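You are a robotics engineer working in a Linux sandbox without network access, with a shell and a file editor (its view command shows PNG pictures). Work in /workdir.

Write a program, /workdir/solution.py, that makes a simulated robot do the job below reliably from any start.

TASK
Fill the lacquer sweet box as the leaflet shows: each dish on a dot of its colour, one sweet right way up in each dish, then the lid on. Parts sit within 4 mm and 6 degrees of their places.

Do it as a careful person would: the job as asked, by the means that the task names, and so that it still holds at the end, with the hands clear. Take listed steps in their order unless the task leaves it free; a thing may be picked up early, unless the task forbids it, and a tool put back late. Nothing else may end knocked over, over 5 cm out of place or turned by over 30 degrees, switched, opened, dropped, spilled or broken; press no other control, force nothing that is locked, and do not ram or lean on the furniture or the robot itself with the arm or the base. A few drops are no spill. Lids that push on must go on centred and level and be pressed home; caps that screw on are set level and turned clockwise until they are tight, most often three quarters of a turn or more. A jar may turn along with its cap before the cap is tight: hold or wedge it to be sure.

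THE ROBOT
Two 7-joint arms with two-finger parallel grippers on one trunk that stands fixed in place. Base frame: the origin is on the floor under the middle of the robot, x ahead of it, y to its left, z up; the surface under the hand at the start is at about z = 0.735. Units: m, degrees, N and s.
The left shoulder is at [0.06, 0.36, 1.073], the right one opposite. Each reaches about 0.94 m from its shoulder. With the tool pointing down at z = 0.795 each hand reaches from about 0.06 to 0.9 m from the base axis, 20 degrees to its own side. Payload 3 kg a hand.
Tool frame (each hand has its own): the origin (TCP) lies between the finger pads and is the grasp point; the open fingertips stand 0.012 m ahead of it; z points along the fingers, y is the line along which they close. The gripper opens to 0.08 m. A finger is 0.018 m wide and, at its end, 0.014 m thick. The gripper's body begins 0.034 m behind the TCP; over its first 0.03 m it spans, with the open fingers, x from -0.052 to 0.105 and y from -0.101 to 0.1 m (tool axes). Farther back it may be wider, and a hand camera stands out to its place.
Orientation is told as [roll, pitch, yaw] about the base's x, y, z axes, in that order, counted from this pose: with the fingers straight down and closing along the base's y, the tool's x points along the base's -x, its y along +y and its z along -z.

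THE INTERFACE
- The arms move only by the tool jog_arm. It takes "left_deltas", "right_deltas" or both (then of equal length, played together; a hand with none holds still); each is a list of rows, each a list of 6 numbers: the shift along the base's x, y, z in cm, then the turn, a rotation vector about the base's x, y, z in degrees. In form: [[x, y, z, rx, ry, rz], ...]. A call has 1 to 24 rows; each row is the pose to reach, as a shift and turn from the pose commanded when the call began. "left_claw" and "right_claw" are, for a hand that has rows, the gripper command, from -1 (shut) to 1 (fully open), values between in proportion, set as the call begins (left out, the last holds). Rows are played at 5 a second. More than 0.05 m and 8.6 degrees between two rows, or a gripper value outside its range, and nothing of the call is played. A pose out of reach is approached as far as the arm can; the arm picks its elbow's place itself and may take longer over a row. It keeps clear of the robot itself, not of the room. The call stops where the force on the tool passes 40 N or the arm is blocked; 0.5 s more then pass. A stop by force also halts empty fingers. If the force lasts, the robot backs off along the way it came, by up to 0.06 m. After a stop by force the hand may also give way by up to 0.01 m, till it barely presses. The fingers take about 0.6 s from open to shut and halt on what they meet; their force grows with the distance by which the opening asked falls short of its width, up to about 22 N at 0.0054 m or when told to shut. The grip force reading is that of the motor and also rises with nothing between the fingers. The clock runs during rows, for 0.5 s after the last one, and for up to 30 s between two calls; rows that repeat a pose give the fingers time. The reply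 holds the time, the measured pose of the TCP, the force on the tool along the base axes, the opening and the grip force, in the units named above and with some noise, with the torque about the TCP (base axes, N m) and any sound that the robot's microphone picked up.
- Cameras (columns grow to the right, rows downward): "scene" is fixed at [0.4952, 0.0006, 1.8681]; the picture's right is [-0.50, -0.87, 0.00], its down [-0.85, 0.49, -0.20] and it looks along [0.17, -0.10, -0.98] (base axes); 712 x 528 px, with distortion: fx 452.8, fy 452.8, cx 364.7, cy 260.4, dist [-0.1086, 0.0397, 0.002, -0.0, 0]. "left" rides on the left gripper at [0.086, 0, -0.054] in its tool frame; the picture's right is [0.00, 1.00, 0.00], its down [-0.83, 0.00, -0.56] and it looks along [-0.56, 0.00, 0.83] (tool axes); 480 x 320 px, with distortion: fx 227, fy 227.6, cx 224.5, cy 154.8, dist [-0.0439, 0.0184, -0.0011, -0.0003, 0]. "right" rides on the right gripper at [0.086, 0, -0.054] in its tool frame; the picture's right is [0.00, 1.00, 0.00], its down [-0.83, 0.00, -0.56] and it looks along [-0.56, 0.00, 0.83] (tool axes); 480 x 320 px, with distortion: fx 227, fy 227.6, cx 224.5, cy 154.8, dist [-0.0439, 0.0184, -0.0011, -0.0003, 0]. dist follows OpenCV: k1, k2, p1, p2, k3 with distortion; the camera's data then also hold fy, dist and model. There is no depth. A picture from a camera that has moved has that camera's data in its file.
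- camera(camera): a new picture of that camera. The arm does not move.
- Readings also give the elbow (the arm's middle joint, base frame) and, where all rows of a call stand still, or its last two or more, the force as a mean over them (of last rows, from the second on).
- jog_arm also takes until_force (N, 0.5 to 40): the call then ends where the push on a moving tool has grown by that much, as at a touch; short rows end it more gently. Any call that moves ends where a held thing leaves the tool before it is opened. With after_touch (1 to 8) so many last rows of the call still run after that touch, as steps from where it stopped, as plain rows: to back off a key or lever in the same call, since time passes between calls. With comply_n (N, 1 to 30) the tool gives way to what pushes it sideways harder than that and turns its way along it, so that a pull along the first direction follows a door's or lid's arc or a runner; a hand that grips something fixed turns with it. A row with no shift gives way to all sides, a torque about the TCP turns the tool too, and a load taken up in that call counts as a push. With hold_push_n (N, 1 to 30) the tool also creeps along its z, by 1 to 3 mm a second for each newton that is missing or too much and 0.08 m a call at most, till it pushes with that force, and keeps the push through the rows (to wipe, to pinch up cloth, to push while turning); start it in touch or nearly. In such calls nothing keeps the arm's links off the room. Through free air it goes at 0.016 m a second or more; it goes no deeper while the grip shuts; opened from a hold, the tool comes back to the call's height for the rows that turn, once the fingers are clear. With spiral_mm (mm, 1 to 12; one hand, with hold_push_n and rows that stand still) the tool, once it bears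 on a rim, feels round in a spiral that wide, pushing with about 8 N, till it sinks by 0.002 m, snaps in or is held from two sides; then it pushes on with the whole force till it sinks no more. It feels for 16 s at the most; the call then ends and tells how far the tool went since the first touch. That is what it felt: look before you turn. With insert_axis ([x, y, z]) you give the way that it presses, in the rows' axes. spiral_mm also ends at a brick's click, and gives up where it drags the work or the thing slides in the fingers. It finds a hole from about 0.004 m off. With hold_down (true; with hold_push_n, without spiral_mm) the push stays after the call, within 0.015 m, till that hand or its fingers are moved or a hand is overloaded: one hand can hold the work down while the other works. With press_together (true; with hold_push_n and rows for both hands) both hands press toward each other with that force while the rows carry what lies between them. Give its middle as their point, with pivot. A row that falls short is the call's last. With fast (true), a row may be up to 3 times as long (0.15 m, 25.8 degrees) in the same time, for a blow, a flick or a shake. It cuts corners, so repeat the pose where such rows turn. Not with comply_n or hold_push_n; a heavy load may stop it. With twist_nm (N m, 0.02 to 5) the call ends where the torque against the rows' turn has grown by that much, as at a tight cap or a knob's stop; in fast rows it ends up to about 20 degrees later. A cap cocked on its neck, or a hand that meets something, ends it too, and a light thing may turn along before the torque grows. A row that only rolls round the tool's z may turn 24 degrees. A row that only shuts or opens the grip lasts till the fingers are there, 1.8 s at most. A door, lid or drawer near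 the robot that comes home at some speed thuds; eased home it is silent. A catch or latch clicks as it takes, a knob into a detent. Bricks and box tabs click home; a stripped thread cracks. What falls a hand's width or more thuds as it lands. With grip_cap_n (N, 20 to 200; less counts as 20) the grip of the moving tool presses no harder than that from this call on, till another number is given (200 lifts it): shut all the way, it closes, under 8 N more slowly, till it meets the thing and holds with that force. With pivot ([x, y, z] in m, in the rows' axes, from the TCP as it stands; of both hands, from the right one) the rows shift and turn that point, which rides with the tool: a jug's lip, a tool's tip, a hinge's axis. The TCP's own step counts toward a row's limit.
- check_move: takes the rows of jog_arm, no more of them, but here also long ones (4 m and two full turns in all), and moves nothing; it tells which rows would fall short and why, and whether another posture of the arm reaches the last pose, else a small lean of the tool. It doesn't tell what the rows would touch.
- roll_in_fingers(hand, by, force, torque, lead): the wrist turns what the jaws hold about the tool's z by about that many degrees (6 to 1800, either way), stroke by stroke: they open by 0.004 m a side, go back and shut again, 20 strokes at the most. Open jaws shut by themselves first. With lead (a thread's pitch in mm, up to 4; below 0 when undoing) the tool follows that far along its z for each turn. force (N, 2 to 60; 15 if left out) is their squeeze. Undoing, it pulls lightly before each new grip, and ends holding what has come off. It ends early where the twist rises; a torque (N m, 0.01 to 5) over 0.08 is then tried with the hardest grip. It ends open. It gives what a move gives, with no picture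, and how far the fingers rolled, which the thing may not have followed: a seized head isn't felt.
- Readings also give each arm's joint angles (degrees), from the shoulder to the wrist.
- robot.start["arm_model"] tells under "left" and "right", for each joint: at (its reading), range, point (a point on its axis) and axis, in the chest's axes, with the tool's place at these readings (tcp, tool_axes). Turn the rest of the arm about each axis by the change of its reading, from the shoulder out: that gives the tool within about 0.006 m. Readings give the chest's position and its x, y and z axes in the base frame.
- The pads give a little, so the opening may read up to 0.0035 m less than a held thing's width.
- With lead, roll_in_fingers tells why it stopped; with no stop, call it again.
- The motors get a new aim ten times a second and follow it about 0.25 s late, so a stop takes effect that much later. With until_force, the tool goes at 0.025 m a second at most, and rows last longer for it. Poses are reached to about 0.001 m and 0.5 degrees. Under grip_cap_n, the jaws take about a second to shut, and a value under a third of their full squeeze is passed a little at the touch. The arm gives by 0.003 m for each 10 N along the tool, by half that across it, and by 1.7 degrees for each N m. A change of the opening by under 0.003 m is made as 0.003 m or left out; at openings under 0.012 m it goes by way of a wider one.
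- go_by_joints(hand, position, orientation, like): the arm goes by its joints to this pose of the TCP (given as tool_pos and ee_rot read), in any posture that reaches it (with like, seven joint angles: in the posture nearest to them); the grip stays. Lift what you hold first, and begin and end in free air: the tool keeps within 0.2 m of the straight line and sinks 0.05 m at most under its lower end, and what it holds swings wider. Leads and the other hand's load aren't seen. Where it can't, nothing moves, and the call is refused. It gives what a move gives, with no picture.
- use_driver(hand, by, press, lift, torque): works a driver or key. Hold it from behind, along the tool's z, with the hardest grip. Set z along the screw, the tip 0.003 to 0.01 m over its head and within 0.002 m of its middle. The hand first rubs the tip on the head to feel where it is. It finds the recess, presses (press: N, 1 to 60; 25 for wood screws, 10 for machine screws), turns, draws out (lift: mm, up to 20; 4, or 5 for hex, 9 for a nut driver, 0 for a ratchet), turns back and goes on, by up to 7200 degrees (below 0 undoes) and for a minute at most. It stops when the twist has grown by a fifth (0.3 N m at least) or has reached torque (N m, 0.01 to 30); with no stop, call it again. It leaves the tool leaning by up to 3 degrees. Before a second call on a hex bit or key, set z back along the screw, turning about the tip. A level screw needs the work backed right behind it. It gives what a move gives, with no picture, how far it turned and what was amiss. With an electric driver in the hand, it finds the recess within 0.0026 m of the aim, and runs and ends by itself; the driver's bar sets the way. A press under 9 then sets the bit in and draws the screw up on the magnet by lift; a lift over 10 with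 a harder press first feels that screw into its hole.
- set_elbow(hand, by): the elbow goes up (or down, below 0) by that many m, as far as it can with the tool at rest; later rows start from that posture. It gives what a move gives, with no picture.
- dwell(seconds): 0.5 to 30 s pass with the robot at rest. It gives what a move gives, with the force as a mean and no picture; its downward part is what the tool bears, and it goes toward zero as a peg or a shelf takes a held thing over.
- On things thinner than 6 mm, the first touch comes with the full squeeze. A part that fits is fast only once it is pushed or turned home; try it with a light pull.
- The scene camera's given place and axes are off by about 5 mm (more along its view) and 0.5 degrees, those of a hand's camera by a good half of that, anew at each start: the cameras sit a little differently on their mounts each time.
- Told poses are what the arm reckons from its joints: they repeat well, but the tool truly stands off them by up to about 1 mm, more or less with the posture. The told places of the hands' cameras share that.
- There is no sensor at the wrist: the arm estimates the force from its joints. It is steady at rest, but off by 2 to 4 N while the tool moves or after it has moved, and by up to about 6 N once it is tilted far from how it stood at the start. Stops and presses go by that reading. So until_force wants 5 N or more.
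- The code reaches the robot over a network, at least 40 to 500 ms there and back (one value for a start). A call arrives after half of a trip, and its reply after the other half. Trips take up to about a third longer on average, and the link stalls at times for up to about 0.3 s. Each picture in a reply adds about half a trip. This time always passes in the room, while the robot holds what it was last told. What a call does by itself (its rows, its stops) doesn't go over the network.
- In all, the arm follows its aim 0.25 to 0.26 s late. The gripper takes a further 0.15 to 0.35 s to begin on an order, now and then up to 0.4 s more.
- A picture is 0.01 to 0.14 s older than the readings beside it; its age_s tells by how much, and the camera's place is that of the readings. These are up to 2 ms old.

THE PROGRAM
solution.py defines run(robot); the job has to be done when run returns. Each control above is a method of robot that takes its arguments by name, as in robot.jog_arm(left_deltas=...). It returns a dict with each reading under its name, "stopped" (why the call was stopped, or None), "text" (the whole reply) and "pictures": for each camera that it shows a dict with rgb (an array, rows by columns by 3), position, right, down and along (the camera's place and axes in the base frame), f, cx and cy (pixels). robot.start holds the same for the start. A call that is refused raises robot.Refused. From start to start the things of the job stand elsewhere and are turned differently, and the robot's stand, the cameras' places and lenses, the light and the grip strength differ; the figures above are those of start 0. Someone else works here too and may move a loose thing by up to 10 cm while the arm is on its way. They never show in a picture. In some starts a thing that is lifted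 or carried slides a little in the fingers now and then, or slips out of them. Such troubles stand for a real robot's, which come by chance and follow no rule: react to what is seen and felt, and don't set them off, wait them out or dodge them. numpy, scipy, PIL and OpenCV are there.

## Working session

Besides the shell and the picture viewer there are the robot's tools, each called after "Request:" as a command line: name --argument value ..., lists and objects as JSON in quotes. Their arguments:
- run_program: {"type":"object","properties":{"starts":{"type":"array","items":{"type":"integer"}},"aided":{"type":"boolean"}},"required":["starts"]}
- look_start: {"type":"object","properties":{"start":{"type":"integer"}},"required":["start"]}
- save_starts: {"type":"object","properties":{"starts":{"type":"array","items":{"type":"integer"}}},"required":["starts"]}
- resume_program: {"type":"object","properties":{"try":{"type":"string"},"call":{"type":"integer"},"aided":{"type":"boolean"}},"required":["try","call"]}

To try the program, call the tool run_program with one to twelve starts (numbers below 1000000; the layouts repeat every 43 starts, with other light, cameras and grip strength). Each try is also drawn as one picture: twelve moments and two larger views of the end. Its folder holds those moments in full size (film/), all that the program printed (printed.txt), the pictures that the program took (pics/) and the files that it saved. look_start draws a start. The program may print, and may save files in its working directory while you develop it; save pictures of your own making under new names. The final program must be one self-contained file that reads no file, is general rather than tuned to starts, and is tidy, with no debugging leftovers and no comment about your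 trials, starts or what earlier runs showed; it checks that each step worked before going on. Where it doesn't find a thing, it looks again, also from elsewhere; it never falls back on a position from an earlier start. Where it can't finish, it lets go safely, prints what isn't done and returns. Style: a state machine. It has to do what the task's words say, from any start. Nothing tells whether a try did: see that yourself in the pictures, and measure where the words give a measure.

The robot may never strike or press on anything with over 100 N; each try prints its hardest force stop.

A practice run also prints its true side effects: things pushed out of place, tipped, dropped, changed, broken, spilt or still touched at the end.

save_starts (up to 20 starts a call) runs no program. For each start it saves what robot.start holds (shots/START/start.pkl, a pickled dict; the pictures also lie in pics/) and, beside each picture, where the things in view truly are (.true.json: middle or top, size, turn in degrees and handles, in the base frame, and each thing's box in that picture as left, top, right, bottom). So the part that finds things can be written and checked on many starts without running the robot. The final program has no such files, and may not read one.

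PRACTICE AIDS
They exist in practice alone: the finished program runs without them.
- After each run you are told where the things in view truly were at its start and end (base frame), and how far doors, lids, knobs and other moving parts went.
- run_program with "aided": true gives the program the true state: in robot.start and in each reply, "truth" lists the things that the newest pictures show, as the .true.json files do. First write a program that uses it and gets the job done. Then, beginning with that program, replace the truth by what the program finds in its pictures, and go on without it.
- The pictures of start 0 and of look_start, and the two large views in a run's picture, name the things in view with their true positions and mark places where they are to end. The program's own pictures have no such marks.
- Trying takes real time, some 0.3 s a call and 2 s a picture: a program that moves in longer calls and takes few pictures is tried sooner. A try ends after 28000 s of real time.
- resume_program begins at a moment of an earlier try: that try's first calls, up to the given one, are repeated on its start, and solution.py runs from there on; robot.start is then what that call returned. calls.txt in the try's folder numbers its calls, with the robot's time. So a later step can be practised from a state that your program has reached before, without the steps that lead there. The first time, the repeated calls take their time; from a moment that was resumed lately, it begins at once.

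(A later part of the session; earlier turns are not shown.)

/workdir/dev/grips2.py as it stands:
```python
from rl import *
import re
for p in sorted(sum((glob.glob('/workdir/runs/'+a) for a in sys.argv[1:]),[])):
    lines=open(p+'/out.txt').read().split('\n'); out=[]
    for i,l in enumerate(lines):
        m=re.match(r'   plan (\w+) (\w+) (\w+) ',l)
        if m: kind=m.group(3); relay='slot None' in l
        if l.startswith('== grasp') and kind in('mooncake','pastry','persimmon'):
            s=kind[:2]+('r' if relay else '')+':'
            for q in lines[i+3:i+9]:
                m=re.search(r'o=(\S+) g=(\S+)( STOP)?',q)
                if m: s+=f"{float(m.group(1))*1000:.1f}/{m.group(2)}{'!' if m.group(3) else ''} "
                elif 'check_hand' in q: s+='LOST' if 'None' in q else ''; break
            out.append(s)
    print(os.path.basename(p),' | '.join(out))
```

Request:
run_program --starts '[3,27,20,21,22,23,24,26,28,29,30,32]' --aided true

```text
start 3: the program ran to its end; ended at 769 s after 393 calls; force stops 0; side effects: none; picture: runs/028_start3/film.png
truly, at the start (base frame, m): pink fan dish middle [0.856, 0.242, 0.761], turned -90.0 degrees; mooncake middle [0.631, -0.34, 0.759], turned -1.0 degrees; green fan dish middle [0.856, 0.1, 0.761], turned -90.0 degrees; white pastry middle [0.649, -0.205, 0.759], turned -51.0 degrees; pink fan dish middle [0.751, 0.1, 0.761], turned -90.0 degrees; mooncake middle [0.637, -0.484, 0.759], turned 176.0 degrees; green fan dish middle [0.751, 0.242, 0.761], turned -90.0 degrees; white pastry middle [0.622, -0.397, 0.759], turned -90.0 degrees; pink fan dish middle [0.646, 0.242, 0.761], turned -90.0 degrees; mooncake middle [0.574, -0.17, 0.759], turned -2.0 degrees;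 green fan dish middle [0.636, 0.102, 0.761], turned 86.0 degrees; white pastry middle [0.555, -0.6, 0.747], turned 128.0 degrees; yellow six-sided dish middle [0.58, -0.086, 0.761], turned 174.0 degrees; dried persimmon middle [0.553, -0.311, 0.751], turned -56.0 degrees; lacquer lid middle [0.792, -0.435, 0.768], turned -90.0 degrees; sweet box board middle [0.74, -0.13, 0.741], turned -90.0 degrees
truly, at the end (base frame, m): pink fan dish middle [0.83, -0.186, 0.767], turned 30.0 degrees; mooncake middle [0.641, -0.343, 0.759], turned -8.0 degrees; green fan dish middle [0.765, -0.074, 0.767], turned -150.0 degrees; white pastry middle [0.649, -0.205, 0.759], turned -51.0 degrees; pink fan dish middle [0.734, -0.131, 0.767], turned -90.0 degrees; mooncake middle [0.729, -0.131, 0.769], turned 162.0 degrees; green fan dish middle [0.863, -0.131, 0.767], turned 90.0 degrees; white pastry middle [0.622, -0.397, 0.759], turned -90.0 degrees; pink fan dish middle [0.83, -0.074, 0.767], turned 150.0 degrees; mooncake middle [0.832, -0.19, 0.769], turned 44.0 degrees; green fan dish middle [0.766, -0.187, 0.767], turned -30.0 degrees; white pastry middle [0.555, -0.6, 0.747], turned 128.0 degrees; yellow six-sided dish middle [0.798, -0.13, 0.767], turned 150.0 degrees; dried persimmon middle [0.553, -0.311, 0.751], turned -56.0 degrees; lacquer lid middle [0.792, -0.435, 0.768], turned -90.0 degrees; eight-dot tile middle [0.467, 0.56, 0.74], turned 0.0 degrees
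calls 393 clock 769.1 cpu 75 290:the mooncake part is not in the fingers; 321:the mooncake part is not in the fingers; 346:the persimmon part lies otherwise than thought; 346:no mooncake part is in sight; 368:the persimmon part lies otherwise than thought; 368:no mooncake part is in sight; 390:the persimmon part lies otherwise than thought ['not done: 1 x mooncake', 'not done: 3 x pastry', 'not done: 1 x persimmon', 'not done: 1 x lid']

start 27: the program ran to its end; ended at 753 s after 444 calls; force stops 0; side effects: none; picture: runs/028_start27/film.png
truly, at the start (base frame, m): pink fan dish middle [0.856, 0.242, 0.761], turned -90.0 degrees; mooncake middle [0.558, -0.373, 0.755], turned -175.0 degrees; green fan dish middle [0.875, 0.086, 0.761], turned -130.0 degrees; white pastry middle [0.574, -0.306, 0.759], turned 111.0 degrees; pink fan dish middle [0.751, 0.1, 0.761], turned -90.0 degrees; mooncake middle [0.658, -0.629, 0.747], turned 111.0 degrees; green fan dish middle [0.748, 0.257, 0.761], turned -61.0 degrees; white pastry middle [0.585, -0.105, 0.759], turned 94.0 degrees; pink fan dish middle [0.646, 0.242, 0.761], turned -90.0 degrees; mooncake middle [0.652, -0.184, 0.759], turned 35.0 degrees; green fan dish middle [0.646, 0.1, 0.761], turned -90.0 degrees; white pastry middle [0.593, -0.498, 0.759], turned -86.0 degrees; yellow six-sided dish middle [0.593, -0.024, 0.761], turned 8.0 degrees; dried persimmon middle [0.559, -0.206, 0.752], turned -150.0 degrees; lacquer lid middle [0.792, -0.435, 0.768], turned -90.0 degrees; five-dot tile middle [0.589, 0.56, 0.74], turned 0.0 degrees
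truly, at the end (base frame, m): green fan dish middle [0.863, -0.13, 0.767], turned 90.0 degrees; lacquer lid middle [0.798, -0.131, 0.803], turned -90.0 degrees; six-dot tile middle [0.558, 0.56, 0.74], turned -1.0 degrees; nine-dot tile middle [0.36, 0.667, 0.74], turned -90.0 degrees; five-dot tile middle [0.589, 0.56, 0.74], turned 0.0 degrees; one-bamboo tile middle [0.62, 0.56, 0.74], turned 0.0 degrees; four-dot tile middle [0.65, 0.56, 0.74], turned -1.0 degrees; four-bamboo tile middle [0.68, 0.56, 0.74], turned -1.0 degrees; three-dot tile middle [0.711, 0.56, 0.74], turned 1.0 degrees; nine-bamboo tile middle [0.742, 0.56, 0.74], turned 0.0 degrees; one-dot tile middle [0.772, 0.56, 0.74], turned 1.0 degrees
calls 444 clock 752.7 cpu 42 354:the pastry part is not in the fingers; 408:the persimmon part lies otherwise than thought []

start 20: the program ran to its end; ended at 805 s after 460 calls; force stops 0; side effects: none; picture: runs/028_start20/film.png
truly, at the start (base frame, m): pink fan dish middle [0.856, 0.142, 0.761], turned -90.0 degrees; mooncake middle [0.639, -0.468, 0.759], turned -69.0 degrees; green fan dish middle [0.87, -0.015, 0.761], turned -85.0 degrees; white pastry middle [0.622, -0.205, 0.759], turned -90.0 degrees; pink fan dish middle [0.753, -0.01, 0.761], turned 72.0 degrees; mooncake middle [0.668, -0.711, 0.747], turned -177.0 degrees; green fan dish middle [0.751, 0.142, 0.761], turned -90.0 degrees; white pastry middle [0.558, -0.476, 0.754], turned 85.0 degrees; pink fan dish middle [0.652, 0.174, 0.761], turned 92.0 degrees; mooncake middle [0.635, -0.295, 0.759], turned 60.0 degrees; green fan dish middle [0.646, 0.0, 0.761], turned -90.0 degrees; white pastry middle [0.558, -0.57, 0.754], turned 82.0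 degrees; yellow six-sided dish middle [0.618, -0.125, 0.761], turned -90.0 degrees; dried persimmon middle [0.624, -0.364, 0.757], turned 13.0 degrees; lacquer lid middle [0.792, -0.535, 0.768], turned -90.0 degrees; sweet box board middle [0.74, -0.23, 0.741], turned -90.0 degrees
truly, at the end (base frame, m): pink fan dish middle [0.831, -0.174, 0.767], turned 149.0 degrees; mooncake middle [0.731, -0.23, 0.769], turned -84.0 degrees; green fan dish middle [0.863, -0.232, 0.767], turned 89.0 degrees; white pastry middle [0.764, -0.289, 0.769], turned -89.0 degrees; pink fan dish middle [0.83, -0.288, 0.767], turned 30.0 degrees; green fan dish middle [0.765, -0.287, 0.767], turned -31.0 degrees; white pastry middle [0.765, -0.172, 0.769], turned 114.0 degrees; pink fan dish middle [0.735, -0.231, 0.767], turned -91.0 degrees; mooncake middle [0.833, -0.173, 0.769], turned 60.0 degrees; green fan dish middle [0.766, -0.175, 0.767], turned -151.0 degrees; white pastry middle [0.868, -0.232, 0.769], turned 65.0 degrees; yellow six-sided dish middle [0.799, -0.231, 0.767], turned -91.0 degrees; dried persimmon middle [0.8, -0.231, 0.767], turned 14.0 degrees; lacquer lid middle [0.798, -0.232, 0.803], turned -90.0 degrees; eight-dot tile middle [0.467, 0.46, 0.74], turned 0.0 degrees; nine-dot tile middle [0.36, 0.567, 0.74], turned -90.0 degrees
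calls 460 clock 804.8 cpu 54 33:the yellow part lies otherwise than thought; 192:the green part lies otherwise than thought; 272:the mooncake part is not in the fingers; 345:the pastry part lies otherwise than thought; 354:the pastry part is not in the fingers; 407:the pastry part lies otherwise than thought []

start 21: the program ran to its end; ended at 685 s after 412 calls; force stops 0; side effects: none; picture: runs/028_start21/film.png
truly, at the start (base frame, m): pink fan dish middle [0.856, 0.142, 0.761], turned -90.0 degrees; mooncake middle [0.555, -0.518, 0.754], turned -95.0 degrees; green fan dish middle [0.856, 0.0, 0.761], turned -90.0 degrees; white pastry middle [0.555, -0.019, 0.754], turned -114.0 degrees; pink fan dish middle [0.751, 0.0, 0.761], turned -90.0 degrees; mooncake middle [0.703, -0.711, 0.747], turned -93.0 degrees; green fan dish middle [0.751, 0.142, 0.761], turned -90.0 degrees; white pastry middle [0.622, -0.497, 0.759], turned -90.0 degrees; pink fan dish middle [0.637, 0.182, 0.761], turned 165.0 degrees; mooncake middle [0.622, -0.278, 0.759], turned -90.0 degrees; green fan dish middle [0.646, 0.0, 0.761], turned -90.0 degrees; white pastry middle [0.575, -0.711, 0.747], turned -15.0 degrees; yellow six-sided dish middle [0.588, -0.136, 0.761], turned 120.0 degrees; dried persimmon middle [0.589, -0.396, 0.757], turned 166.0 degrees; lacquer lid middle [0.792, -0.535, 0.768], turned -90.0 degrees; sweet box board middle [0.74, -0.23, 0.741], turned -90.0 degrees
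truly, at the end (base frame, m): white pastry middle [0.864, -0.231, 0.769], turned 107.0 degrees; green fan dish middle [0.862, -0.23, 0.767], turned 90.0 degrees; lacquer lid middle [0.797, -0.23, 0.803], turned -90.0 degrees; eight-dot tile middle [0.467, 0.46, 0.74], turned 0.0 degrees; nine-dot tile middle [0.36, 0.567, 0.74], turned -90.0 degrees; nine-dot tile middle [0.498, 0.46, 0.74], turned 0.0 degrees; seven-dot tile middle [0.528, 0.46, 0.74], turned 0.0 degrees; six-dot tile middle [0.558, 0.46, 0.74], turned -1.0 degrees; five-dot tile middle [0.589, 0.46, 0.74], turned 0.0 degrees; one-bamboo tile middle [0.619, 0.46, 0.74], turned 0.0 degrees; four-dot tile middle [0.65, 0.46, 0.74], turned -1.0 degrees; four-bamboo tile middle [0.68, 0.46, 0.74], turned -1.0 degrees; three-dot tile middle [0.711, 0.46, 0.74], turned 1.0 degrees; nine-bamboo tile middle [0.511, 0.787, 0.732], turned -100.0 degrees; two-bamboo tile middle [0.69, 0.632, 0.732], turned 7.0 degrees; nine-bamboo tile middle [0.742, 0.46, 0.74], turned 0.0 degrees
calls 412 clock 685.3 cpu 38 322:the pastry part is not in the fingers []

start 22: the program ran to its end; ended at 751 s after 407 calls; force stops 0; side effects: none; picture: runs/028_start22/film.png
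truly, at the start (base frame, m): pink fan dish middle [0.756, 0.242, 0.761], turned -90.0 degrees; mooncake middle [0.545, -0.381, 0.759], turned -104.0 degrees; green fan dish middle [0.756, 0.1, 0.761], turned -90.0 degrees; white pastry middle [0.496, -0.13, 0.759], turned -165.0 degrees; pink fan dish middle [0.651, 0.1, 0.761], turned -90.0 degrees; mooncake middle [0.548, -0.463, 0.759], turned 92.0 degrees; green fan dish middle [0.665, 0.277, 0.761], turned -106.0 degrees; white pastry middle [0.46, -0.405, 0.755], turned 167.0 degrees; pink fan dish middle [0.522, 0.314, 0.761], turned 82.0 degrees; mooncake middle [0.453, -0.227, 0.754], turned 178.0 degrees; green fan dish middle [0.525, 0.131, 0.761], turned -96.0 degrees; white pastry middle [0.519, -0.631, 0.747], turned -50.0 degrees; yellow six-sided dish middle [0.518, -0.025, 0.761], turned -90.0 degrees; dried persimmon middle [0.522, -0.251, 0.757], turned -90.0 degrees; lacquer lid middle [0.692, -0.435, 0.768], turned -90.0 degrees; sweet box board middle [0.64, -0.13, 0.741], turned -90.0 degrees
truly, at the end (base frame, m): green fan dish middle [0.762, -0.13, 0.767], turned 90.0 degrees; lacquer lid middle [0.698, -0.13, 0.803], turned -90.0 degrees; nine-dot tile middle [0.398, 0.56, 0.74], turned 0.0 degrees; seven-dot tile middle [0.428, 0.56, 0.74], turned 0.0 degrees; eight-dot tile middle [0.367, 0.56, 0.74], turned 0.0 degrees; one-dot tile middle [0.672, 0.56, 0.74], turned 1.0 degrees; six-dot tile middle [0.703, 0.56, 0.74], turned 1.0 degrees; four-dot tile middle [0.629, 0.712, 0.732], turned 7.0 degrees; six-dot tile middle [0.733, 0.56, 0.74], turned 1.0 degrees; east seat drawer middle [0.55, 0.573, 0.595], slid to -0.0 (shut 0.0, open 0.115)
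truly, parts that move: east seat drawer slides from 0 (shut) to 115 (open) mm: -0 at the start, -0 to -0 on the way, -0 at the end
calls 407 clock 750.5 cpu 37 321:the pastry part lies otherwise than thought; 330:the pastry part is not in the fingers []

start 23: the program ran to its end; ended at 738 s after 456 calls; force stops 0; side effects: sb cake7 broken; picture: runs/028_start23/film.png
truly, at the start (base frame, m): pink fan dish middle [0.806, 0.142, 0.761], turned -90.0 degrees; mooncake middle [0.53, -0.36, 0.759], turned 58.0 degrees; green fan dish middle [0.804, -0.012, 0.761], turned 124.0 degrees; white pastry middle [0.572, -0.205, 0.759], turned -90.0 degrees; pink fan dish middle [0.701, 0.0, 0.761], turned -90.0 degrees; mooncake middle [0.526, -0.63, 0.759], turned -108.0 degrees; green fan dish middle [0.701, 0.142, 0.761], turned -90.0 degrees; white pastry middle [0.568, -0.45, 0.759], turned 71.0 degrees; pink fan dish middle [0.588, 0.174, 0.761], turned 26.0 degrees; mooncake middle [0.572, -0.278, 0.759], turned -90.0 degrees; green fan dish middle [0.596, 0.0, 0.761], turned -90.0 degrees; white pastry middle [0.582, -0.711, 0.747], turned 119.0 degrees; yellow six-sided dish middle [0.562, -0.136, 0.761], turned -7.0 degrees; dried persimmon middle [0.599, -0.341, 0.757], turned -103.0 degrees; lacquer lid middle [0.742, -0.535, 0.768], turned -90.0 degrees; sweet box board middle [0.69, -0.23, 0.741], turned -90.0 degrees
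truly, at the end (base frame, m): pink fan dish middle [0.781, -0.175, 0.767], turned 149.0 degrees; green fan dish middle [0.812, -0.232, 0.767], turned 89.0 degrees; green fan dish middle [0.715, -0.286, 0.767], turned -31.0 degrees; lacquer lid middle [0.747, -0.231, 0.803], turned -91.0 degrees; four-dot tile middle [0.6, 0.46, 0.74], turned -1.0 degrees; four-bamboo tile middle [0.63, 0.46, 0.74], turned -1.0 degrees; three-dot tile middle [0.661, 0.46, 0.74], turned 1.0 degrees; two-bamboo tile middle [0.64, 0.631, 0.732], turned 7.0 degrees; nine-bamboo tile middle [0.692, 0.46, 0.74], turned 0.0 degrees; nine-bamboo tile middle [0.461, 0.787, 0.732], turned -100.0 degrees; four-dot tile middle [0.679, 0.612, 0.732], turned 7.0 degrees; one-dot tile middle [0.722, 0.46, 0.74], turned 1.0 degrees; six-dot tile middle [0.753, 0.46, 0.74], turned 1.0 degrees
calls 456 clock 738.3 cpu 80 174:the dish and the box don't show together; 222:the mooncake part lies otherwise than thought; 284:the pastry part is not in the fingers; 331:the pastry part is not in the fingers; 396:the persimmon part is not in the fingers []

start 24: the program ran to its end; ended at 1037 s after 566 calls; force stops 0; side effects: none; picture: runs/028_start24/film.png
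truly, at the start (base frame, m): pink fan dish middle [0.856, 0.192, 0.761], turned -90.0 degrees; mooncake middle [0.555, -0.404, 0.754], turned 177.0 degrees; green fan dish middle [0.856, 0.05, 0.761], turned -90.0 degrees; white pastry middle [0.574, -0.158, 0.759], turned 98.0 degrees; pink fan dish middle [0.751, 0.05, 0.761], turned -90.0 degrees; mooncake middle [0.602, -0.647, 0.754], turned -8.0 degrees; green fan dish middle [0.751, 0.192, 0.761], turned -90.0 degrees; white pastry middle [0.631, -0.41, 0.759], turned -165.0 degrees; pink fan dish middle [0.632, 0.192, 0.761], turned -90.0 degrees; mooncake middle [0.558, -0.272, 0.755], turned -12.0 degrees; green fan dish middle [0.646, 0.05, 0.761], turned -90.0 degrees; white pastry middle [0.603, -0.557, 0.759], turned 47.0 degrees; yellow six-sided dish middle [0.618, -0.075, 0.761], turned -90.0 degrees; dried persimmon middle [0.634, -0.253, 0.757], turned -38.0 degrees; lacquer lid middle [0.792, -0.485, 0.768], turned -90.0 degrees; seven-dot tile middle [0.528, 0.51, 0.74], turned 0.0 degrees
truly, at the end (base frame, m): green fan dish middle [0.863, -0.18, 0.767], turned 90.0 degrees; lacquer lid middle [0.797, -0.18, 0.803], turned -90.0 degrees; eight-dot tile middle [0.467, 0.51, 0.74], turned 0.0 degrees; nine-dot tile middle [0.498, 0.51, 0.74], turned 0.0 degrees; seven-dot tile middle [0.528, 0.51, 0.74], turned 0.0 degrees; nine-dot tile middle [0.36, 0.617, 0.74], turned -90.0 degrees; six-dot tile middle [0.558, 0.51, 0.74], turned -1.0 degrees; five-dot tile middle [0.589, 0.51, 0.74], turned 0.0 degrees; one-bamboo tile middle [0.62, 0.51, 0.74], turned 0.0 degrees; four-dot tile middle [0.65, 0.51, 0.74], turned -1.0 degrees; four-bamboo tile middle [0.68, 0.51, 0.74], turned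 -1.0 degrees; three-dot tile middle [0.711, 0.51, 0.74], turned 1.0 degrees; nine-bamboo tile middle [0.742, 0.51, 0.74], turned 0.0 degrees; two-bamboo tile middle [0.69, 0.681, 0.732], turned 7.0 degrees; nine-bamboo tile middle [0.511, 0.837, 0.732], turned -100.0 degrees; one-dot tile middle [0.772, 0.51, 0.74], turned 1.0 degrees
calls 566 clock 1037.2 cpu 106 162:the green part is not where it was; 351:the pastry part is not in the fingers; 381:the pastry part is not in the fingers; 428:the pastry part is not in the fingers; 459:the pastry part is not in the fingers; 491:the pastry part is not in the fingers []

start 26: the program ran to its end; ended at 974 s after 572 calls; force stops 0; side effects: none; picture: runs/028_start26/film.png
truly, at the start (base frame, m): pink fan dish middle [0.756, 0.242, 0.761], turned -90.0 degrees; mooncake middle [0.453, -0.308, 0.754], turned -49.0 degrees; green fan dish middle [0.756, 0.1, 0.761], turned -90.0 degrees; white pastry middle [0.453, -0.155, 0.753], turned -139.0 degrees; pink fan dish middle [0.651, 0.1, 0.761], turned -90.0 degrees; mooncake middle [0.522, -0.619, 0.747], turned -8.0 degrees; green fan dish middle [0.651, 0.242, 0.761], turned -90.0 degrees; white pastry middle [0.484, -0.428, 0.759], turned -152.0 degrees; pink fan dish middle [0.546, 0.242, 0.761], turned -90.0 degrees; mooncake middle [0.527, -0.332, 0.759], turned 4.0 degrees; green fan dish middle [0.546, 0.1, 0.761], turned -90.0 degrees; white pastry middle [0.451, -0.509, 0.753], turned -86.0 degrees; yellow six-sided dish middle [0.503, -0.061, 0.761], turned 149.0 degrees; dried persimmon middle [0.522, -0.251, 0.757], turned -90.0 degrees; lacquer lid middle [0.692, -0.435, 0.768], turned -90.0 degrees; sweet box board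 middle [0.64, -0.13, 0.741], turned -90.0 degrees
truly, at the end (base frame, m): green fan dish middle [0.763, -0.129, 0.767], turned 90.0 degrees; lacquer lid middle [0.699, -0.131, 0.803], turned -90.0 degrees; four-bamboo tile middle [0.58, 0.56, 0.74], turned -1.0 degrees; three-dot tile middle [0.611, 0.56, 0.74], turned 1.0 degrees; nine-bamboo tile middle [0.642, 0.56, 0.74], turned 0.0 degrees; one-dot tile middle [0.672, 0.56, 0.74], turned 1.0 degrees; six-dot tile middle [0.703, 0.56, 0.74], turned 1.0 degrees; two-bamboo tile middle [0.59, 0.731, 0.732], turned 7.0 degrees; four-dot tile middle [0.629, 0.712, 0.732], turned 7.0 degrees; six-dot tile middle [0.733, 0.56, 0.74], turned 1.0 degrees; east seat drawer middle [0.55, 0.573, 0.595], slid to -0.0 (shut 0.0, open 0.115)
truly, parts that move: east seat drawer slides from 0 (shut) to 115 (open) mm: -0 at the start, -0 to -0 on the way, -0 at the end
calls 572 clock 974.3 cpu 101 329:the pastry part is not in the fingers; 362:the pastry part is not in the fingers; 394:the pastry part is not in the fingers; 426:the pastry part is not in the fingers; 458:the pastry part is not in the fingers; 490:the pastry part is not in the fingers []

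start 28: the program ran to its end; ended at 667 s after 414 calls; force stops 0; side effects: none; picture: runs/028_start28/film.png
truly, at the start (base frame, m): pink fan dish middle [0.856, 0.192, 0.761], turned -90.0 degrees; mooncake middle [0.558, -0.424, 0.755], turned 91.0 degrees; green fan dish middle [0.856, 0.05, 0.761], turned -90.0 degrees; white pastry middle [0.555, -0.217, 0.754], turned -78.0 degrees; pink fan dish middle [0.751, 0.05, 0.761], turned -90.0 degrees; mooncake middle [0.552, -0.508, 0.753], turned 178.0 degrees; green fan dish middle [0.751, 0.192, 0.761], turned -90.0 degrees; white pastry middle [0.622, -0.385, 0.759], turned -2.0 degrees; pink fan dish middle [0.636, 0.228, 0.761], turned 155.0 degrees; mooncake middle [0.653, -0.244, 0.759], turned -31.0 degrees; green fan dish middle [0.616, 0.062, 0.761], turned 124.0 degrees; white pastry middle [0.637, -0.645, 0.754], turned -45.0 degrees; yellow six-sided dish middle [0.618, -0.075, 0.761], turned -90.0 degrees; dried persimmon middle [0.555, -0.306, 0.751], turned 130.0 degrees; lacquer lid middle [0.792, -0.485, 0.768], turned -90.0 degrees; sweet box board middle [0.74, -0.18, 0.741], turned -90.0 degrees
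truly, at the end (base frame, m): green fan dish middle [0.863, -0.18, 0.767], turned 90.0 degrees; lacquer lid middle [0.797, -0.181, 0.803], turned -90.0 degrees; nine-dot tile middle [0.36, 0.617, 0.74], turned -90.0 degrees
calls 414 clock 666.6 cpu 26  []

start 29: the program ran to its end; ended at 760 s after 414 calls; force stops 0; side effects: none; picture: runs/028_start29/film.png
truly, at the start (base frame, m): pink fan dish middle [0.756, 0.142, 0.761], turned -90.0 degrees; mooncake middle [0.455, -0.336, 0.754], turned -74.0 degrees; green fan dish middle [0.756, 0.0, 0.761], turned -90.0 degrees; white pastry middle [0.549, -0.209, 0.759], turned -24.0 degrees; pink fan dish middle [0.651, 0.0, 0.761], turned -90.0 degrees; mooncake middle [0.485, -0.661, 0.759], turned -106.0 degrees; green fan dish middle [0.651, 0.142, 0.761], turned -90.0 degrees; white pastry middle [0.476, -0.498, 0.759], turned 75.0 degrees; pink fan dish middle [0.546, 0.142, 0.761], turned -90.0 degrees; mooncake middle [0.522, -0.278, 0.759], turned -90.0 degrees; green fan dish middle [0.546, 0.0, 0.761], turned -90.0 degrees; white pastry middle [0.568, -0.708, 0.747], turned -149.0 degrees; yellow six-sided dish middle [0.518, -0.125, 0.761], turned -90.0 degrees; dried persimmon middle [0.539, -0.421, 0.757], turned -166.0 degrees; lacquer lid middle [0.692, -0.535, 0.768], turned -90.0 degrees; sweet box board middle [0.64, -0.23, 0.741], turned -90.0 degrees
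truly, at the end (base frame, m): pink fan dish middle [0.731, -0.287, 0.767], turned 30.0 degrees; green fan dish middle [0.763, -0.231, 0.767], turned 90.0 degrees; green fan dish middle [0.666, -0.175, 0.767], turned -150.0 degrees; green fan dish middle [0.666, -0.287, 0.767], turned -30.0 degrees; lacquer lid middle [0.698, -0.231, 0.803], turned -90.0 degrees; one-bamboo tile middle [0.519, 0.46, 0.74], turned 0.0 degrees; four-dot tile middle [0.55, 0.46, 0.74], turned -1.0 degrees; four-bamboo tile middle [0.58, 0.46, 0.74], turned -1.0 degrees; three-dot tile middle [0.611, 0.46, 0.74], turned 1.0 degrees; nine-bamboo tile middle [0.642, 0.46, 0.74], turned 0.0 degrees; two-bamboo tile middle [0.59, 0.632, 0.732], turned 7.0 degrees; four-dot tile middle [0.629, 0.612, 0.732], turned 7.0 degrees; one-dot tile middle [0.672, 0.46, 0.74], turned 1.0 degrees; nine-bamboo tile middle [0.411, 0.787, 0.732], turned -100.0 degrees; six-dot tile middle [0.703, 0.46, 0.74], turned 1.0 degrees; six-dot tile middle [0.733, 0.46, 0.74], turned 1.0 degrees
calls 414 clock 759.6 cpu 60 302:the sweet and the box don't show together; 335:the persimmon part is not in the fingers; 361:the persimmon part is not where it was []

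start 30: the program ran to its end; ended at 611 s after 355 calls; force stops 0; side effects: none; picture: runs/028_start30/film.png
truly, at the start (base frame, m): pink fan dish middle [0.806, 0.142, 0.761], turned -90.0 degrees; mooncake middle [0.503, -0.239, 0.754], turned 24.0 degrees; green fan dish middle [0.806, 0.0, 0.761], turned -90.0 degrees; white pastry middle [0.572, -0.205, 0.759], turned -90.0 degrees; pink fan dish middle [0.701, 0.0, 0.761], turned -90.0 degrees; mooncake middle [0.531, -0.696, 0.754], turned -167.0 degrees; green fan dish middle [0.701, 0.142, 0.761], turned -90.0 degrees; white pastry middle [0.555, -0.444, 0.759], turned -111.0 degrees; pink fan dish middle [0.596, 0.142, 0.761], turned -90.0 degrees; mooncake middle [0.572, -0.278, 0.759], turned -90.0 degrees; green fan dish middle [0.596, 0.0, 0.761], turned -90.0 degrees; white pastry middle [0.624, -0.727, 0.747], turned -39.0 degrees; yellow six-sided dish middle [0.568, -0.125, 0.761], turned -90.0 degrees; dried persimmon middle [0.572, -0.351, 0.757], turned -90.0 degrees; lacquer lid middle [0.742, -0.535, 0.768], turned -90.0 degrees; sweet box board middle [0.69, -0.23, 0.741], turned -90.0 degrees
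truly, at the end (base frame, m): pink fan dish middle [0.78, -0.286, 0.767], turned 30.0 degrees; green fan dish middle [0.813, -0.23, 0.767], turned 90.0 degrees; green fan dish middle [0.716, -0.286, 0.767], turned -30.0 degrees; lacquer lid middle [0.749, -0.231, 0.803], turned -90.0 degrees; eight-dot tile middle [0.417, 0.46, 0.74], turned 0.0 degrees; nine-dot tile middle [0.448, 0.46, 0.74], turned 0.0 degrees; seven-dot tile middle [0.478, 0.46, 0.74], turned 0.0 degrees; six-dot tile middle [0.508, 0.46, 0.74], turned -1.0 degrees; nine-dot tile middle [0.31, 0.567, 0.74], turned -90.0 degrees; five-dot tile middle [0.539, 0.46, 0.74], turned 0.0 degrees; one-bamboo tile middle [0.57, 0.46, 0.74], turned 0.0 degrees; four-dot tile middle [0.6, 0.46, 0.74], turned -1.0 degrees; four-bamboo tile middle [0.63, 0.46, 0.74], turned -1.0 degrees; three-dot tile middle [0.661, 0.46, 0.74], turned 1.0 degrees; two-bamboo tile middle [0.64, 0.631, 0.732], turned 7.0 degrees; nine-bamboo tile middle [0.692, 0.46, 0.74], turned 0.0 degrees
calls 355 clock 611.3 cpu 25  []

start 32: the program ran to its end; ended at 905 s after 434 calls; force stops 0; side effects: none; picture: runs/028_start32/film.png
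truly, at the start (base frame, m): pink fan dish middle [0.806, 0.192, 0.761], turned -90.0 degrees; mooncake middle [0.522, -0.381, 0.759], turned -176.0 degrees; green fan dish middle [0.806, 0.05, 0.761], turned -90.0 degrees; white pastry middle [0.503, -0.2, 0.753], turned 7.0 degrees; pink fan dish middle [0.701, 0.05, 0.761], turned -90.0 degrees; mooncake middle [0.58, -0.687, 0.747], turned -61.0 degrees; green fan dish middle [0.701, 0.192, 0.761], turned -90.0 degrees; white pastry middle [0.503, -0.465, 0.753], turned -155.0 degrees; pink fan dish middle [0.601, 0.237, 0.761], turned 98.0 degrees; mooncake middle [0.529, -0.283, 0.759], turned 41.0 degrees; green fan dish middle [0.574, 0.078, 0.761], turned 154.0 degrees; white pastry middle [0.591, -0.589, 0.759], turned -75.0 degrees; yellow six-sided dish middle [0.597, -0.08, 0.761], turned -82.0 degrees; dried persimmon middle [0.503, -0.119, 0.751], turned -105.0 degrees; lacquer lid middle [0.742, -0.485, 0.768], turned -90.0 degrees; sweet box board middle [0.69, -0.18, 0.741], turned -90.0 degrees
truly, at the end (base frame, m): green fan dish middle [0.812, -0.184, 0.767], turned 90.0 degrees; lacquer lid middle [0.747, -0.185, 0.803], turned -90.0 degrees; nine-dot tile middle [0.31, 0.617, 0.74], turned -90.0 degrees
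calls 434 clock 904.6 cpu 39 144:the green part lies otherwise than thought; 328:the pastry part is not in the fingers []
```

```bash
cd /workdir/dev; python grips2.py '028_*'; python endcheck.py '028_*'
```

```text
028_start20 mo:40.6/7.3 40.6/7.2 40.6/7.3  | mo:40.6/5.7 40.6/5.6 40.6/5.6  | mo:40.6/7.1 37.4/0.2! 37.4/0.0 LOST | mo:40.9/7.2 40.9/8.0 40.9/6.7  | pa:41.3/0.8 41.3/1.3 41.3/0.6  | par:39.9/1.6! 39.9/1.6 39.9/1.7 39.9/2.3 39.9/2.5  | pa:35.0/9.9! 40.6/0.2 LOST | pa:40.9/0.6! 40.9/1.0 40.9/1.0  | par:39.9/1.5! 39.9/1.3 39.9/1.5 39.9/1.5 39.9/1.4  | pa:41.3/0.7 41.3/0.8 41.3/1.1  | pe:40.3/8.8 40.3/8.2 40.3/8.7 
028_start21 mo:40.6/7.1 40.6/6.1 40.3/5.6  | mo:40.3/6.0 40.3/5.9 40.3/6.1  | mor:40.6/6.8 40.6/6.5 40.6/7.2 40.6/7.2 40.6/6.8  | mo:40.6/7.8 40.6/8.5 40.6/8.3  | pa:40.9/0.5! 40.9/1.5 40.9/1.0  | pa:41.2/0.6 41.2/1.0 41.2/1.2  | par:38.4/3.6! 41.2/0.0 LOST | par:39.7/2.1! 39.7/1.6 39.7/1.8 39.7/1.4 39.7/1.8  | pa:40.9/1.7! 40.9/1.5 40.9/1.6  | pe:39.7/12.2 39.7/11.5 39.7/11.2 
028_start22 mo:41.1/6.4 41.1/5.8 41.1/6.4  | mo:40.5/4.7 40.5/4.7 40.5/4.8  | mor:40.8/7.1 40.8/7.7 40.8/7.1 40.8/7.5 40.8/7.7  | mo:41.1/7.0 41.1/6.8 41.1/6.5  | pa:41.4/0.6 41.4/0.5 41.4/1.0  | pa:41.4/1.0 41.4/1.1 41.4/0.9  | par:41.4/1.1 41.4/0.8 41.4/1.4 41.4/0.6 41.4/1.3  | pa:34.8/11.5! 41.1/0.0 LOST | pa:41.1/0.6 41.1/0.6 41.1/1.1  | pe:40.2/7.1 40.2/6.8 40.2/6.5 
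028_start23 mo:40.0/10.4 40.0/10.0 40.0/10.0  | mo:40.0/10.3 40.0/10.5 40.0/10.6  | mo:40.0/10.3 40.0/10.3 40.0/10.6  | pa:33.8/12.0! 40.7/0.1 LOST | pa:40.9/1.4! 40.9/1.2 40.9/1.6  | pa:41.0/0.7 40.9/0.1 LOST | pa:39.8/2.3! 39.8/1.5 39.8/1.4  | pa:40.1/1.4! 40.1/1.5 40.1/2.1  | pe:33.3/22.2! 38.2/0.0 LOST | pe:37.6/5.3! 37.6/4.7 37.6/4.9 
028_start24 mor:40.6/4.1 40.6/4.3 40.6/4.2 40.6/4.7 40.6/4.2  | mo:40.8/7.0 40.8/6.9 40.8/7.3  | mor:40.8/7.9 40.8/7.5 40.8/7.5 40.8/6.9 40.8/7.4  | mo:40.6/4.9 40.6/4.3 40.6/4.6  | mor:40.6/5.5 40.6/5.2 40.6/5.4 40.6/5.3 40.6/4.7  | mo:40.8/7.7 40.8/7.3 40.8/7.0  | pa:41.3/1.1 41.2/1.0 41.3/0.9  | pa:35.2/9.7! 41.3/0.1 LOST | pa:34.8/8.7! 40.8/0.2 LOST | pa:41.2/1.3 41.2/1.6 41.2/0.3  | pa:35.0/8.7! 41.3/0.1 LOST | pa:35.1/9.2! 41.1/0.1 LOST | pa:35.1/8.8! 40.6/0.1 LOST | pa:41.1/1.4! 41.1/1.2 41.1/0.9  | pe:39.6/8.5 39.6/8.6 39.6/7.8 
028_start26 mo:40.7/8.8 40.7/8.8 40.7/8.7  | mo:40.7/10.4 40.7/10.0 40.7/10.0  | mor:40.7/9.9 40.7/9.5 40.7/9.7 40.7/9.3 40.7/9.5  | mo:40.7/10.0 40.7/9.8 40.7/9.2  | pa:41.0/1.5! 41.0/1.3 41.0/1.4  | par:41.0/1.2 41.0/1.8 41.0/0.9 41.0/1.4 41.0/1.2  | pa:40.3/1.4! 40.3/1.5 40.3/2.1  | par:41.4/0.2! 41.4/0.0 LOST | par:42.2/0.2 40.3/0.0 LOST | par:42.2/0.1 42.2/0.1 LOST | par:42.2/0.1 42.2/0.1 LOST | par:42.2/0.0 42.2/0.0 LOST | par:41.0/0.1 41.0/0.1 LOST | pa:41.0/0.0 41.0/0.3  | pe:39.9/9.8 39.9/9.7 39.9/9.4 
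028_start27 mo:40.3/7.3 40.3/7.1 40.3/7.4  | mo:40.5/9.6 40.5/9.3 40.5/10.0  | mor:40.3/11.9 40.3/13.0 40.3/13.1 40.6/9.7 40.6/9.4  | mo:40.5/8.5 40.5/8.1 40.5/8.3  | pa:40.8/0.4! 40.8/0.8 40.8/0.8  | pa:41.1/0.8! 41.1/0.8 41.1/1.2  | pa:33.8/11.1! 41.1/0.0 LOST | pa:40.1/2.0! 40.1/2.0 40.1/1.4  | per:39.4/10.9 39.4/10.5 39.4/10.2 39.4/10.9 39.4/10.9  | pe:39.4/11.3 39.4/11.2 39.4/12.2 
028_start28 mo:40.8/7.8 40.8/7.2 40.8/7.6  | mor:40.8/8.6 40.8/8.3 40.8/8.8 40.8/8.7 40.8/8.3  | mo:40.8/8.0 40.8/8.4 40.8/8.3  | mor:40.8/8.4 40.8/8.1 40.8/8.5 40.8/8.2 40.8/8.4  | mo:40.4/6.6 40.4/6.9 40.4/7.3  | pa:41.2/1.6 41.2/1.1 41.2/1.2  | par:41.2/0.9 41.2/1.0 41.2/0.8 41.2/0.8 41.2/1.3  | pa:39.6/2.0! 39.6/2.0 39.6/1.9  | par:40.8/1.4! 40.8/1.0 40.8/1.9 40.8/0.9 40.8/1.1  | pa:41.2/0.7 41.2/1.1 41.2/0.9  | per:40.0/7.5 40.0/7.4 40.0/8.2 40.0/8.2 40.0/7.6  | pe:40.0/9.0 40.0/8.9 40.0/9.1 
028_start29 mo:40.6/6.8 40.6/6.5 40.6/7.0  | mo:40.6/6.3 40.6/6.6 40.6/6.3  | mor:40.9/5.6 40.9/5.8 40.9/6.0 40.9/6.5 40.9/6.1  | mo:40.9/6.6 40.9/6.8 40.9/7.3  | pa:41.3/0.6 41.3/1.0 41.3/1.0  | pa:41.3/1.1 41.3/1.3 41.3/1.2  | pa:41.3/0.9 41.3/0.8 41.3/0.6  | pe:40.3/9.7 40.3/9.2 37.8/0.1! 37.8/0.2  | pe:40.3/7.4 37.8/0.0! 37.8/0.1 LOST | pe:40.3/8.1 40.3/8.2 40.3/7.8 
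028_start3 mo:40.4/6.1 40.4/6.3 40.4/6.7  | mo:40.8/7.2 40.8/7.0 40.8/6.6  | mo:40.8/9.0 38.8/0.0! 38.8/0.0 LOST | mo:40.8/8.7 38.8/0.0! 38.8/0.1 LOST
028_start30 mo:40.5/7.1 40.5/6.9 40.5/6.9  | mor:40.8/9.2 40.8/8.9 40.8/8.2 40.8/8.9 40.8/8.9  | mo:40.5/7.6 40.5/7.5 40.5/8.2  | mor:40.5/6.5 40.5/6.9 40.5/6.4 40.5/7.3 40.5/6.3  | mo:40.8/9.1 40.8/8.5 40.8/9.3  | pa:40.8/1.1! 40.8/0.6 40.8/1.0  | pa:41.3/0.7 41.3/1.2 41.3/1.1  | pa:41.3/1.1 41.3/0.9 41.3/0.9  | pe:39.7/7.8 39.7/8.1 39.7/8.1 
028_start32 mo:40.8/7.1 40.8/7.2 40.8/7.2  | mo:40.3/8.2 40.3/7.9 40.3/8.3  | mo:40.5/8.1 40.5/8.3 40.5/8.0  | pa:41.0/1.6! 41.0/0.9 41.0/1.6  | par:40.2/2.3! 40.0/1.9 40.0/1.5 40.0/1.9 40.0/1.7  | pa:35.4/10.0! 41.1/0.7 41.1/1.2  | par:35.4/10.2! 41.0/0.0 LOST | par:35.4/9.8! 41.4/1.6 41.4/1.2 41.4/1.4 41.4/0.4  | pa:35.4/9.8! 41.4/1.2 41.4/0.9  | per:39.8/8.9 39.8/8.3 39.8/8.5 39.8/8.5 39.8/7.9  | pe:39.8/7.4 39.8/7.7 39.8/7.7 
028_start20 458 14 gre(64,0) gre(65,2) gre(66,-0) moo(67,1) moo(68,-0) moo(68,0) pas(68,-0) pas(68,1) pas(69,0) per(1,0) pin(64,1) pin(65,-1) pin(65,2) yel(0,0)
028_start21 392 14 gre(64,-0) gre(64,1) gre(65,0) moo(67,-0) moo(68,0) moo(69,0) pas(67,-1) pas(67,0) pas(68,1) per(1,1) pin(64,0) pin(65,1) pin(65,1) yel(0,0)
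028_start22 386 14 gre(64,0) gre(64,1) gre(66,-0) moo(66,-0) moo(68,-0) moo(69,0) pas(67,-0) pas(67,-1) pas(68,0) per(4,-2) pin(64,0) pin(65,-1) pin(65,0) yel(1,1)
028_start23 454 14 gre(64,0) gre(64,0) gre(64,1) moo(67,2) moo(68,1) moo(69,0) pas(67,1) pas(69,0) pas(69,2) per(1,0,t1) pin(64,-0) pin(65,0) pin(65,1) yel(0,0)
028_start24 564 14 gre(65,0) gre(65,1) gre(65,1) moo(67,0) moo(68,-0) moo(69,0) pas(66,-1) pas(68,1) pas(69,-1) per(0,0) pin(64,0) pin(65,-1) pin(65,1) yel(0,0)
028_start26 570 14 gre(64,-0) gre(65,1) gre(65,1) moo(67,-0) moo(67,0) moo(69,-1) pas(68,-1) pas(68,0) pas(69,1) per(0,0) pin(65,1) pin(65,1) pin(66,0) yel(0,0)
028_start27 442 14 gre(64,0) gre(65,0) gre(65,1) moo(67,-0) moo(68,0) moo(69,2) pas(68,0) pas(68,0) pas(69,1) per(1,-1) pin(64,-0) pin(65,-1) pin(65,0) yel(0,0)
028_start28 395 14 gre(64,0) gre(65,-1) gre(65,0) moo(68,0) moo(69,0) moo(69,1) pas(67,0) pas(68,-1) pas(68,1) per(0,0) pin(64,0) pin(65,-1) pin(65,1) yel(0,0)
028_start29 395 14 gre(64,0) gre(65,-1) gre(65,1) moo(67,0) moo(68,-1) moo(69,0) pas(67,-0) pas(68,1) pas(69,-2) per(2,-1) pin(64,0) pin(64,1) pin(66,0) yel(1,1)
028_start3 382 9 gre(65,-1) gre(65,1) gre(65,1) moo(69,-1) moo(69,1) pin(64,-0) pin(64,0) pin(64,1) yel(0,0)
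028_start30 353 14 gre(64,0) gre(65,0) gre(65,1) moo(67,-0) moo(68,0) moo(69,-1) pas(68,-1) pas(68,-2) pas(69,-1) per(1,0) pin(64,-0) pin(64,0) pin(65,1) yel(0,0)
028_start32 432 14 gre(65,0) gre(65,1) gre(66,0) moo(68,-0) moo(68,-1) moo(68,0) pas(67,-0) pas(67,-1) pas(68,0) per(1,0) pin(64,0) pin(65,-1) pin(65,0) yel(0,0)
```

```bash
cd /workdir; show(){ awk -v a=$2 -v b=$3 '{n=$1+0} n>=a&&$1~/^[0-9]+$/{p=1} n>b&&$1~/^[0-9]+$/{exit} p{print}' runs/$1/out.txt | cut -c1-${4:-200}; }; show 028_start23 385 400;  echo; show 028_start23 165 180; echo; show 028_start3 280 296
```

```text
385 t=634.8 r [0.8158, -0.2299, 0.8384] [0.0, 0.3, 14.9] F[0.9, 1.7, 0.5] o=0.0502 g=0.0
== inspect (call 385)
386 t=636.4 r [0.748, -0.2308, 0.9298] [-0.1, 14.6, -0.3] F[0.4, 1.7, 2.4] o=0.0799 g=0.1
387 camera right
   track_box True box [0.7481, -0.2299, 0.793] yaw -0.2 tilt 0.0 m 0.87 sh 1.00 | true [0.748, -0.231, 0.77] yaw -91.0 tilt 0 err [0.1, 1.1, 0.0]
== choose (call 387)
   plan right around persimmon [0.5988, -0.3396, 0.768] yaw 0.0 tilt 0.0 m 0.92 sh 1.00 | true [0.599, -0.341, 0.757] yaw -103.0 tilt 0 err [-0.2, 1.4, 0.5] -> slot 0 [0.748, -0.23, 0.777] pick [45.0,
== approach (call 387)
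388 t=639.2 r [0.5984, -0.3397, 0.852] [-0.2, 0.3, 45.1] F[-0.3, 1.8, 0.9] o=0.0619 g=0.1
389 camera right
   sight persimmon [0.5994, -0.3402, 0.768] yaw 0.0 tilt 0.0 m 0.94 sh 1.00 | true [0.599, -0.341, 0.757] yaw -103.0 tilt 0 err [0.4, 0.8, 0.5]
390 t=640.5 r [0.5997, -0.3405, 0.8018] [0.5, 0.1, 45.1] F[-0.4, 0.5, 1.2] o=0.0619 g=0.0
391 camera right
   sight persimmon [0.5994, -0.3403, 0.768] yaw 0.0 tilt 0.0 m 0.92 sh 1.00 | true [0.599, -0.341, 0.757] yaw -103.0 tilt 0 err [0.4, 0.7, 0.5]
== grasp (call 391)
392 t=641.7 r [0.5995, -0.3404, 0.7923] [0.0, -0.1, 45.1] F[-0.3, 0.1, 2.1] o=0.0619 g=0.0
393 t=643.9 r [0.5992, -0.3396, 0.7673] [0.0, -0.1, 45.1] F[0.4, 0.9, 1.7] o=0.0619 g=0.1
394 t=645.1 r [0.5993, -0.3401, 0.7672] [-0.2, 0.2, 44.6] F[0.3, 0.5, 0.5] o=0.0333 g=22.2 STOP stopped in row 3 (right hand): the held thing left the tool; the commanded pose is now the
395 t=646.7 r [0.5993, -0.3404, 0.8381] [-0.2, 0.2, 44.7] F[-0.1, 0.4, 0.9] o=0.0382 g=0.0
396 camera right
   check_hand None
setback: the persimmon part is not in the fingers
== let_go (call 396)
397 camera right
   check_hand None
398 t=647.8 r [0.5994, -0.3404, 0.838] [-0.2, 0.2, 44.6] F[-0.1, 0.4, 0.8] o=0.0382 g=0.1
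399 t=648.8 r [0.5996, -0.3398, 0.8169] [0.1, -0.2, 45.1] F[-0.2, 0.4, 0.9] o=0.0382 g=0.1
400 t=650.9 r [0.5995, -0.3411, 0.7974] [0.0, -0.2, 45.1] F[0.0, 0.1, 1.8] o=0.0382 g=0.0

165 t=288.1 r [0.8048, -0.0118, 0.8386] [7.8, 0.0, -55.7] F[-0.5, 0.3, 0.1] o=0.0328 g=0.1
== seat_dish (call 165)
166 t=290.1 r [0.8121, -0.2294, 0.8366] [8.0, -0.1, -89.8] F[-0.2, -0.4, 0.6] o=0.0328 g=0.1
167 camera right
   check_hand green [0.814, -0.2296, 0.834] yaw 1.3 tilt 0.1 m 0.68 sh 0.49 | true [0.813, -0.229, 0.82] yaw 90.0 tilt 2 err [1.0, -0.6, -0.0]
   track_box True box [0.7479, -0.2307, 0.793] yaw 0.3 tilt 0.0 m 0.82 sh 0.31 | true [0.747, -0.231, 0.77] yaw -90.0 tilt 0 err [0.9, 0.3, 0.0]
168 t=291.2 r [0.8107, -0.2297, 0.8313] [7.9, -0.1, -90.6] F[0.2, -0.2, 0.9] o=0.0328 g=0.1
169 t=293.2 r [0.8108, -0.2304, 0.7992] [7.9, -0.1, -90.7] F[0.5, -0.3, 0.5] o=0.0328 g=0.0
170 t=294.8 r [0.8109, -0.2308, 0.7929] [7.9, -0.1, -90.7] F[0.4, 0.7, -0.5] o=0.0328 g=0.1
171 t=296.9 r [0.8114, -0.2295, 0.7891] [8.5, 0.5, -91.1] F[1.3, -1.4, 5.2] o=0.0319 g=0.0
172 t=302.3 r [0.8113, -0.2293, 0.7879] [7.9, 0.3, -90.8] F[-1.0, -2.1, 8.2] o=0.0328 g=0.1
173 t=303.7 r [0.8113, -0.2292, 0.7877] [7.9, 0.4, -90.7] F[-1.4, -2.6, 12.6] o=0.0328 g=0.1
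174 t=305.1 r [0.8098, -0.2287, 0.8303] [8.0, 0.0, -90.9] F[0.5, 0.1, -0.8] o=0.0328 g=0.1
setback: the dish and the box don't show together
== let_go (call 174)
175 t=306.2 r [0.8101, -0.2291, 0.8374] [8.0, 0.0, -90.9] F[0.2, -0.1, -0.5] o=0.0328 g=0.0
176 t=308.1 r [0.8044, -0.0119, 0.8382] [8.0, 0.0, -55.8] F[0.4, 0.4, 0.7] o=0.0328 g=0.0
177 t=309.2 r [0.8054, -0.0124, 0.7992] [8.1, 0.1, -55.9] F[-0.3, 0.5, -1.0] o=0.0328 g=0.1
178 t=311.4 r [0.8048, -0.011, 0.7801] [8.2, -0.1, -55.9] F[-0.4, 1.0, 1.7] o=0.0328 g=0.1
179 t=313.4 r [0.8047, -0.011, 0.779] [8.0, 0.1, -55.9] F[0.4, 0.7, -0.3] o=0.0119 g=0.1
180 t=314.7 r [0.8042, -0.011, 0.8382] [7.9, 0.1, -55.9] F[-0.2, -0.6, 0.6] o=0.0119 g=0.1
== survey (call 180)

280 camera right
   track_box True box [0.7982, -0.1307, 0.793] yaw -0.2 tilt 0.0 m 0.86 sh 0.90 | true [0.798, -0.13, 0.77] yaw -90.0 tilt 0 err [0.2, -0.7, 0.0]
== choose (call 280)
   plan right around mooncake [0.6308, -0.3413, 0.771] yaw 0.0 tilt 0.0 m 0.96 sh 1.00 | true [0.631, -0.34, 0.759] yaw -1.0 tilt 0 err [-0.2, -1.3, 0.0] -> slot 2 [0.832, -0.072, 0.78] pick [45.0, 10
== approach (call 280)
281 t=558.8 r [0.6306, -0.3416, 0.8569] [0.1, -10.3, 44.9] F[-1.8, 0.4, -2.2] o=0.0616 g=0.0
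282 camera right
   sight mooncake [0.6309, -0.3402, 0.771] yaw 0.0 tilt 0.0 m 0.92 sh 1.00 | true [0.631, -0.34, 0.759] yaw -1.0 tilt 0 err [-0.1, -0.2, 0.0]
283 t=560.6 r [0.6312, -0.3395, 0.8055] [0.0, -9.8, 44.9] F[-0.9, 0.0, -1.4] o=0.0616 g=0.0
284 camera right
   sight mooncake [0.6308, -0.3402, 0.771] yaw 0.0 tilt 0.0 m 0.96 sh 1.00 | true [0.631, -0.34, 0.759] yaw -1.0 tilt 0 err [-0.2, -0.2, -0.0]
== grasp (call 284)
285 t=562.4 r [0.6305, -0.3405, 0.7957] [0.0, -9.8, 44.9] F[-0.2, 0.9, 0.8] o=0.0616 g=0.1
286 t=564.7 r [0.6314, -0.34, 0.7713] [0.1, -10.1, 45.4] F[0.3, 1.1, 0.9] o=0.0616 g=0.0
287 t=566.6 r [0.6313, -0.34, 0.7712] [0.1, -10.1, 45.4] F[0.3, 1.1, 0.9] o=0.0408 g=9.0
288 t=568.1 r [0.6311, -0.3401, 0.8384] [0.0, -10.2, 45.3] F[-0.7, 1.1, -3.2] o=0.0388 g=0.0 STOP stopped in row 5 (right hand): the held thing left the tool; the commanded pose is now the
289 t=569.2 r [0.631, -0.3403, 0.8379] [0.0, -10.2, 45.3] F[-1.2, 1.0, -2.0] o=0.0388 g=0.0
290 camera right
   check_hand None
setback: the mooncake part is not in the fingers
== let_go (call 290)
291 camera right
   check_hand None
292 t=571.1 r [0.6312, -0.3398, 0.8211] [0.0, -10.2, 45.3] F[0.8, -0.7, -1.1] o=0.0388 g=0.2
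293 t=573.5 r [0.6309, -0.3401, 0.8008] [0.0, -9.8, 45.0] F[-0.8, 0.7, 0.0] o=0.0388 g=0.1
294 t=575.2 r [0.6309, -0.3401, 0.8007] [0.0, -9.8, 45.0] F[-0.7, 0.7, -0.1] o=0.0496 g=0.1
295 t=576.6 r [0.6306, -0.3407, 0.8378] [0.0, -9.8, 45.0] F[-1.3, 0.5, -3.1] o=0.0496 g=0.1
== survey (call 295)
296 t=580.5 r [0.5689, 0.1689, 0.9698] [0.0, 20.2, -0.1] F[0.5, 1.3, -0.6] o=0.0796 g=0.1
```

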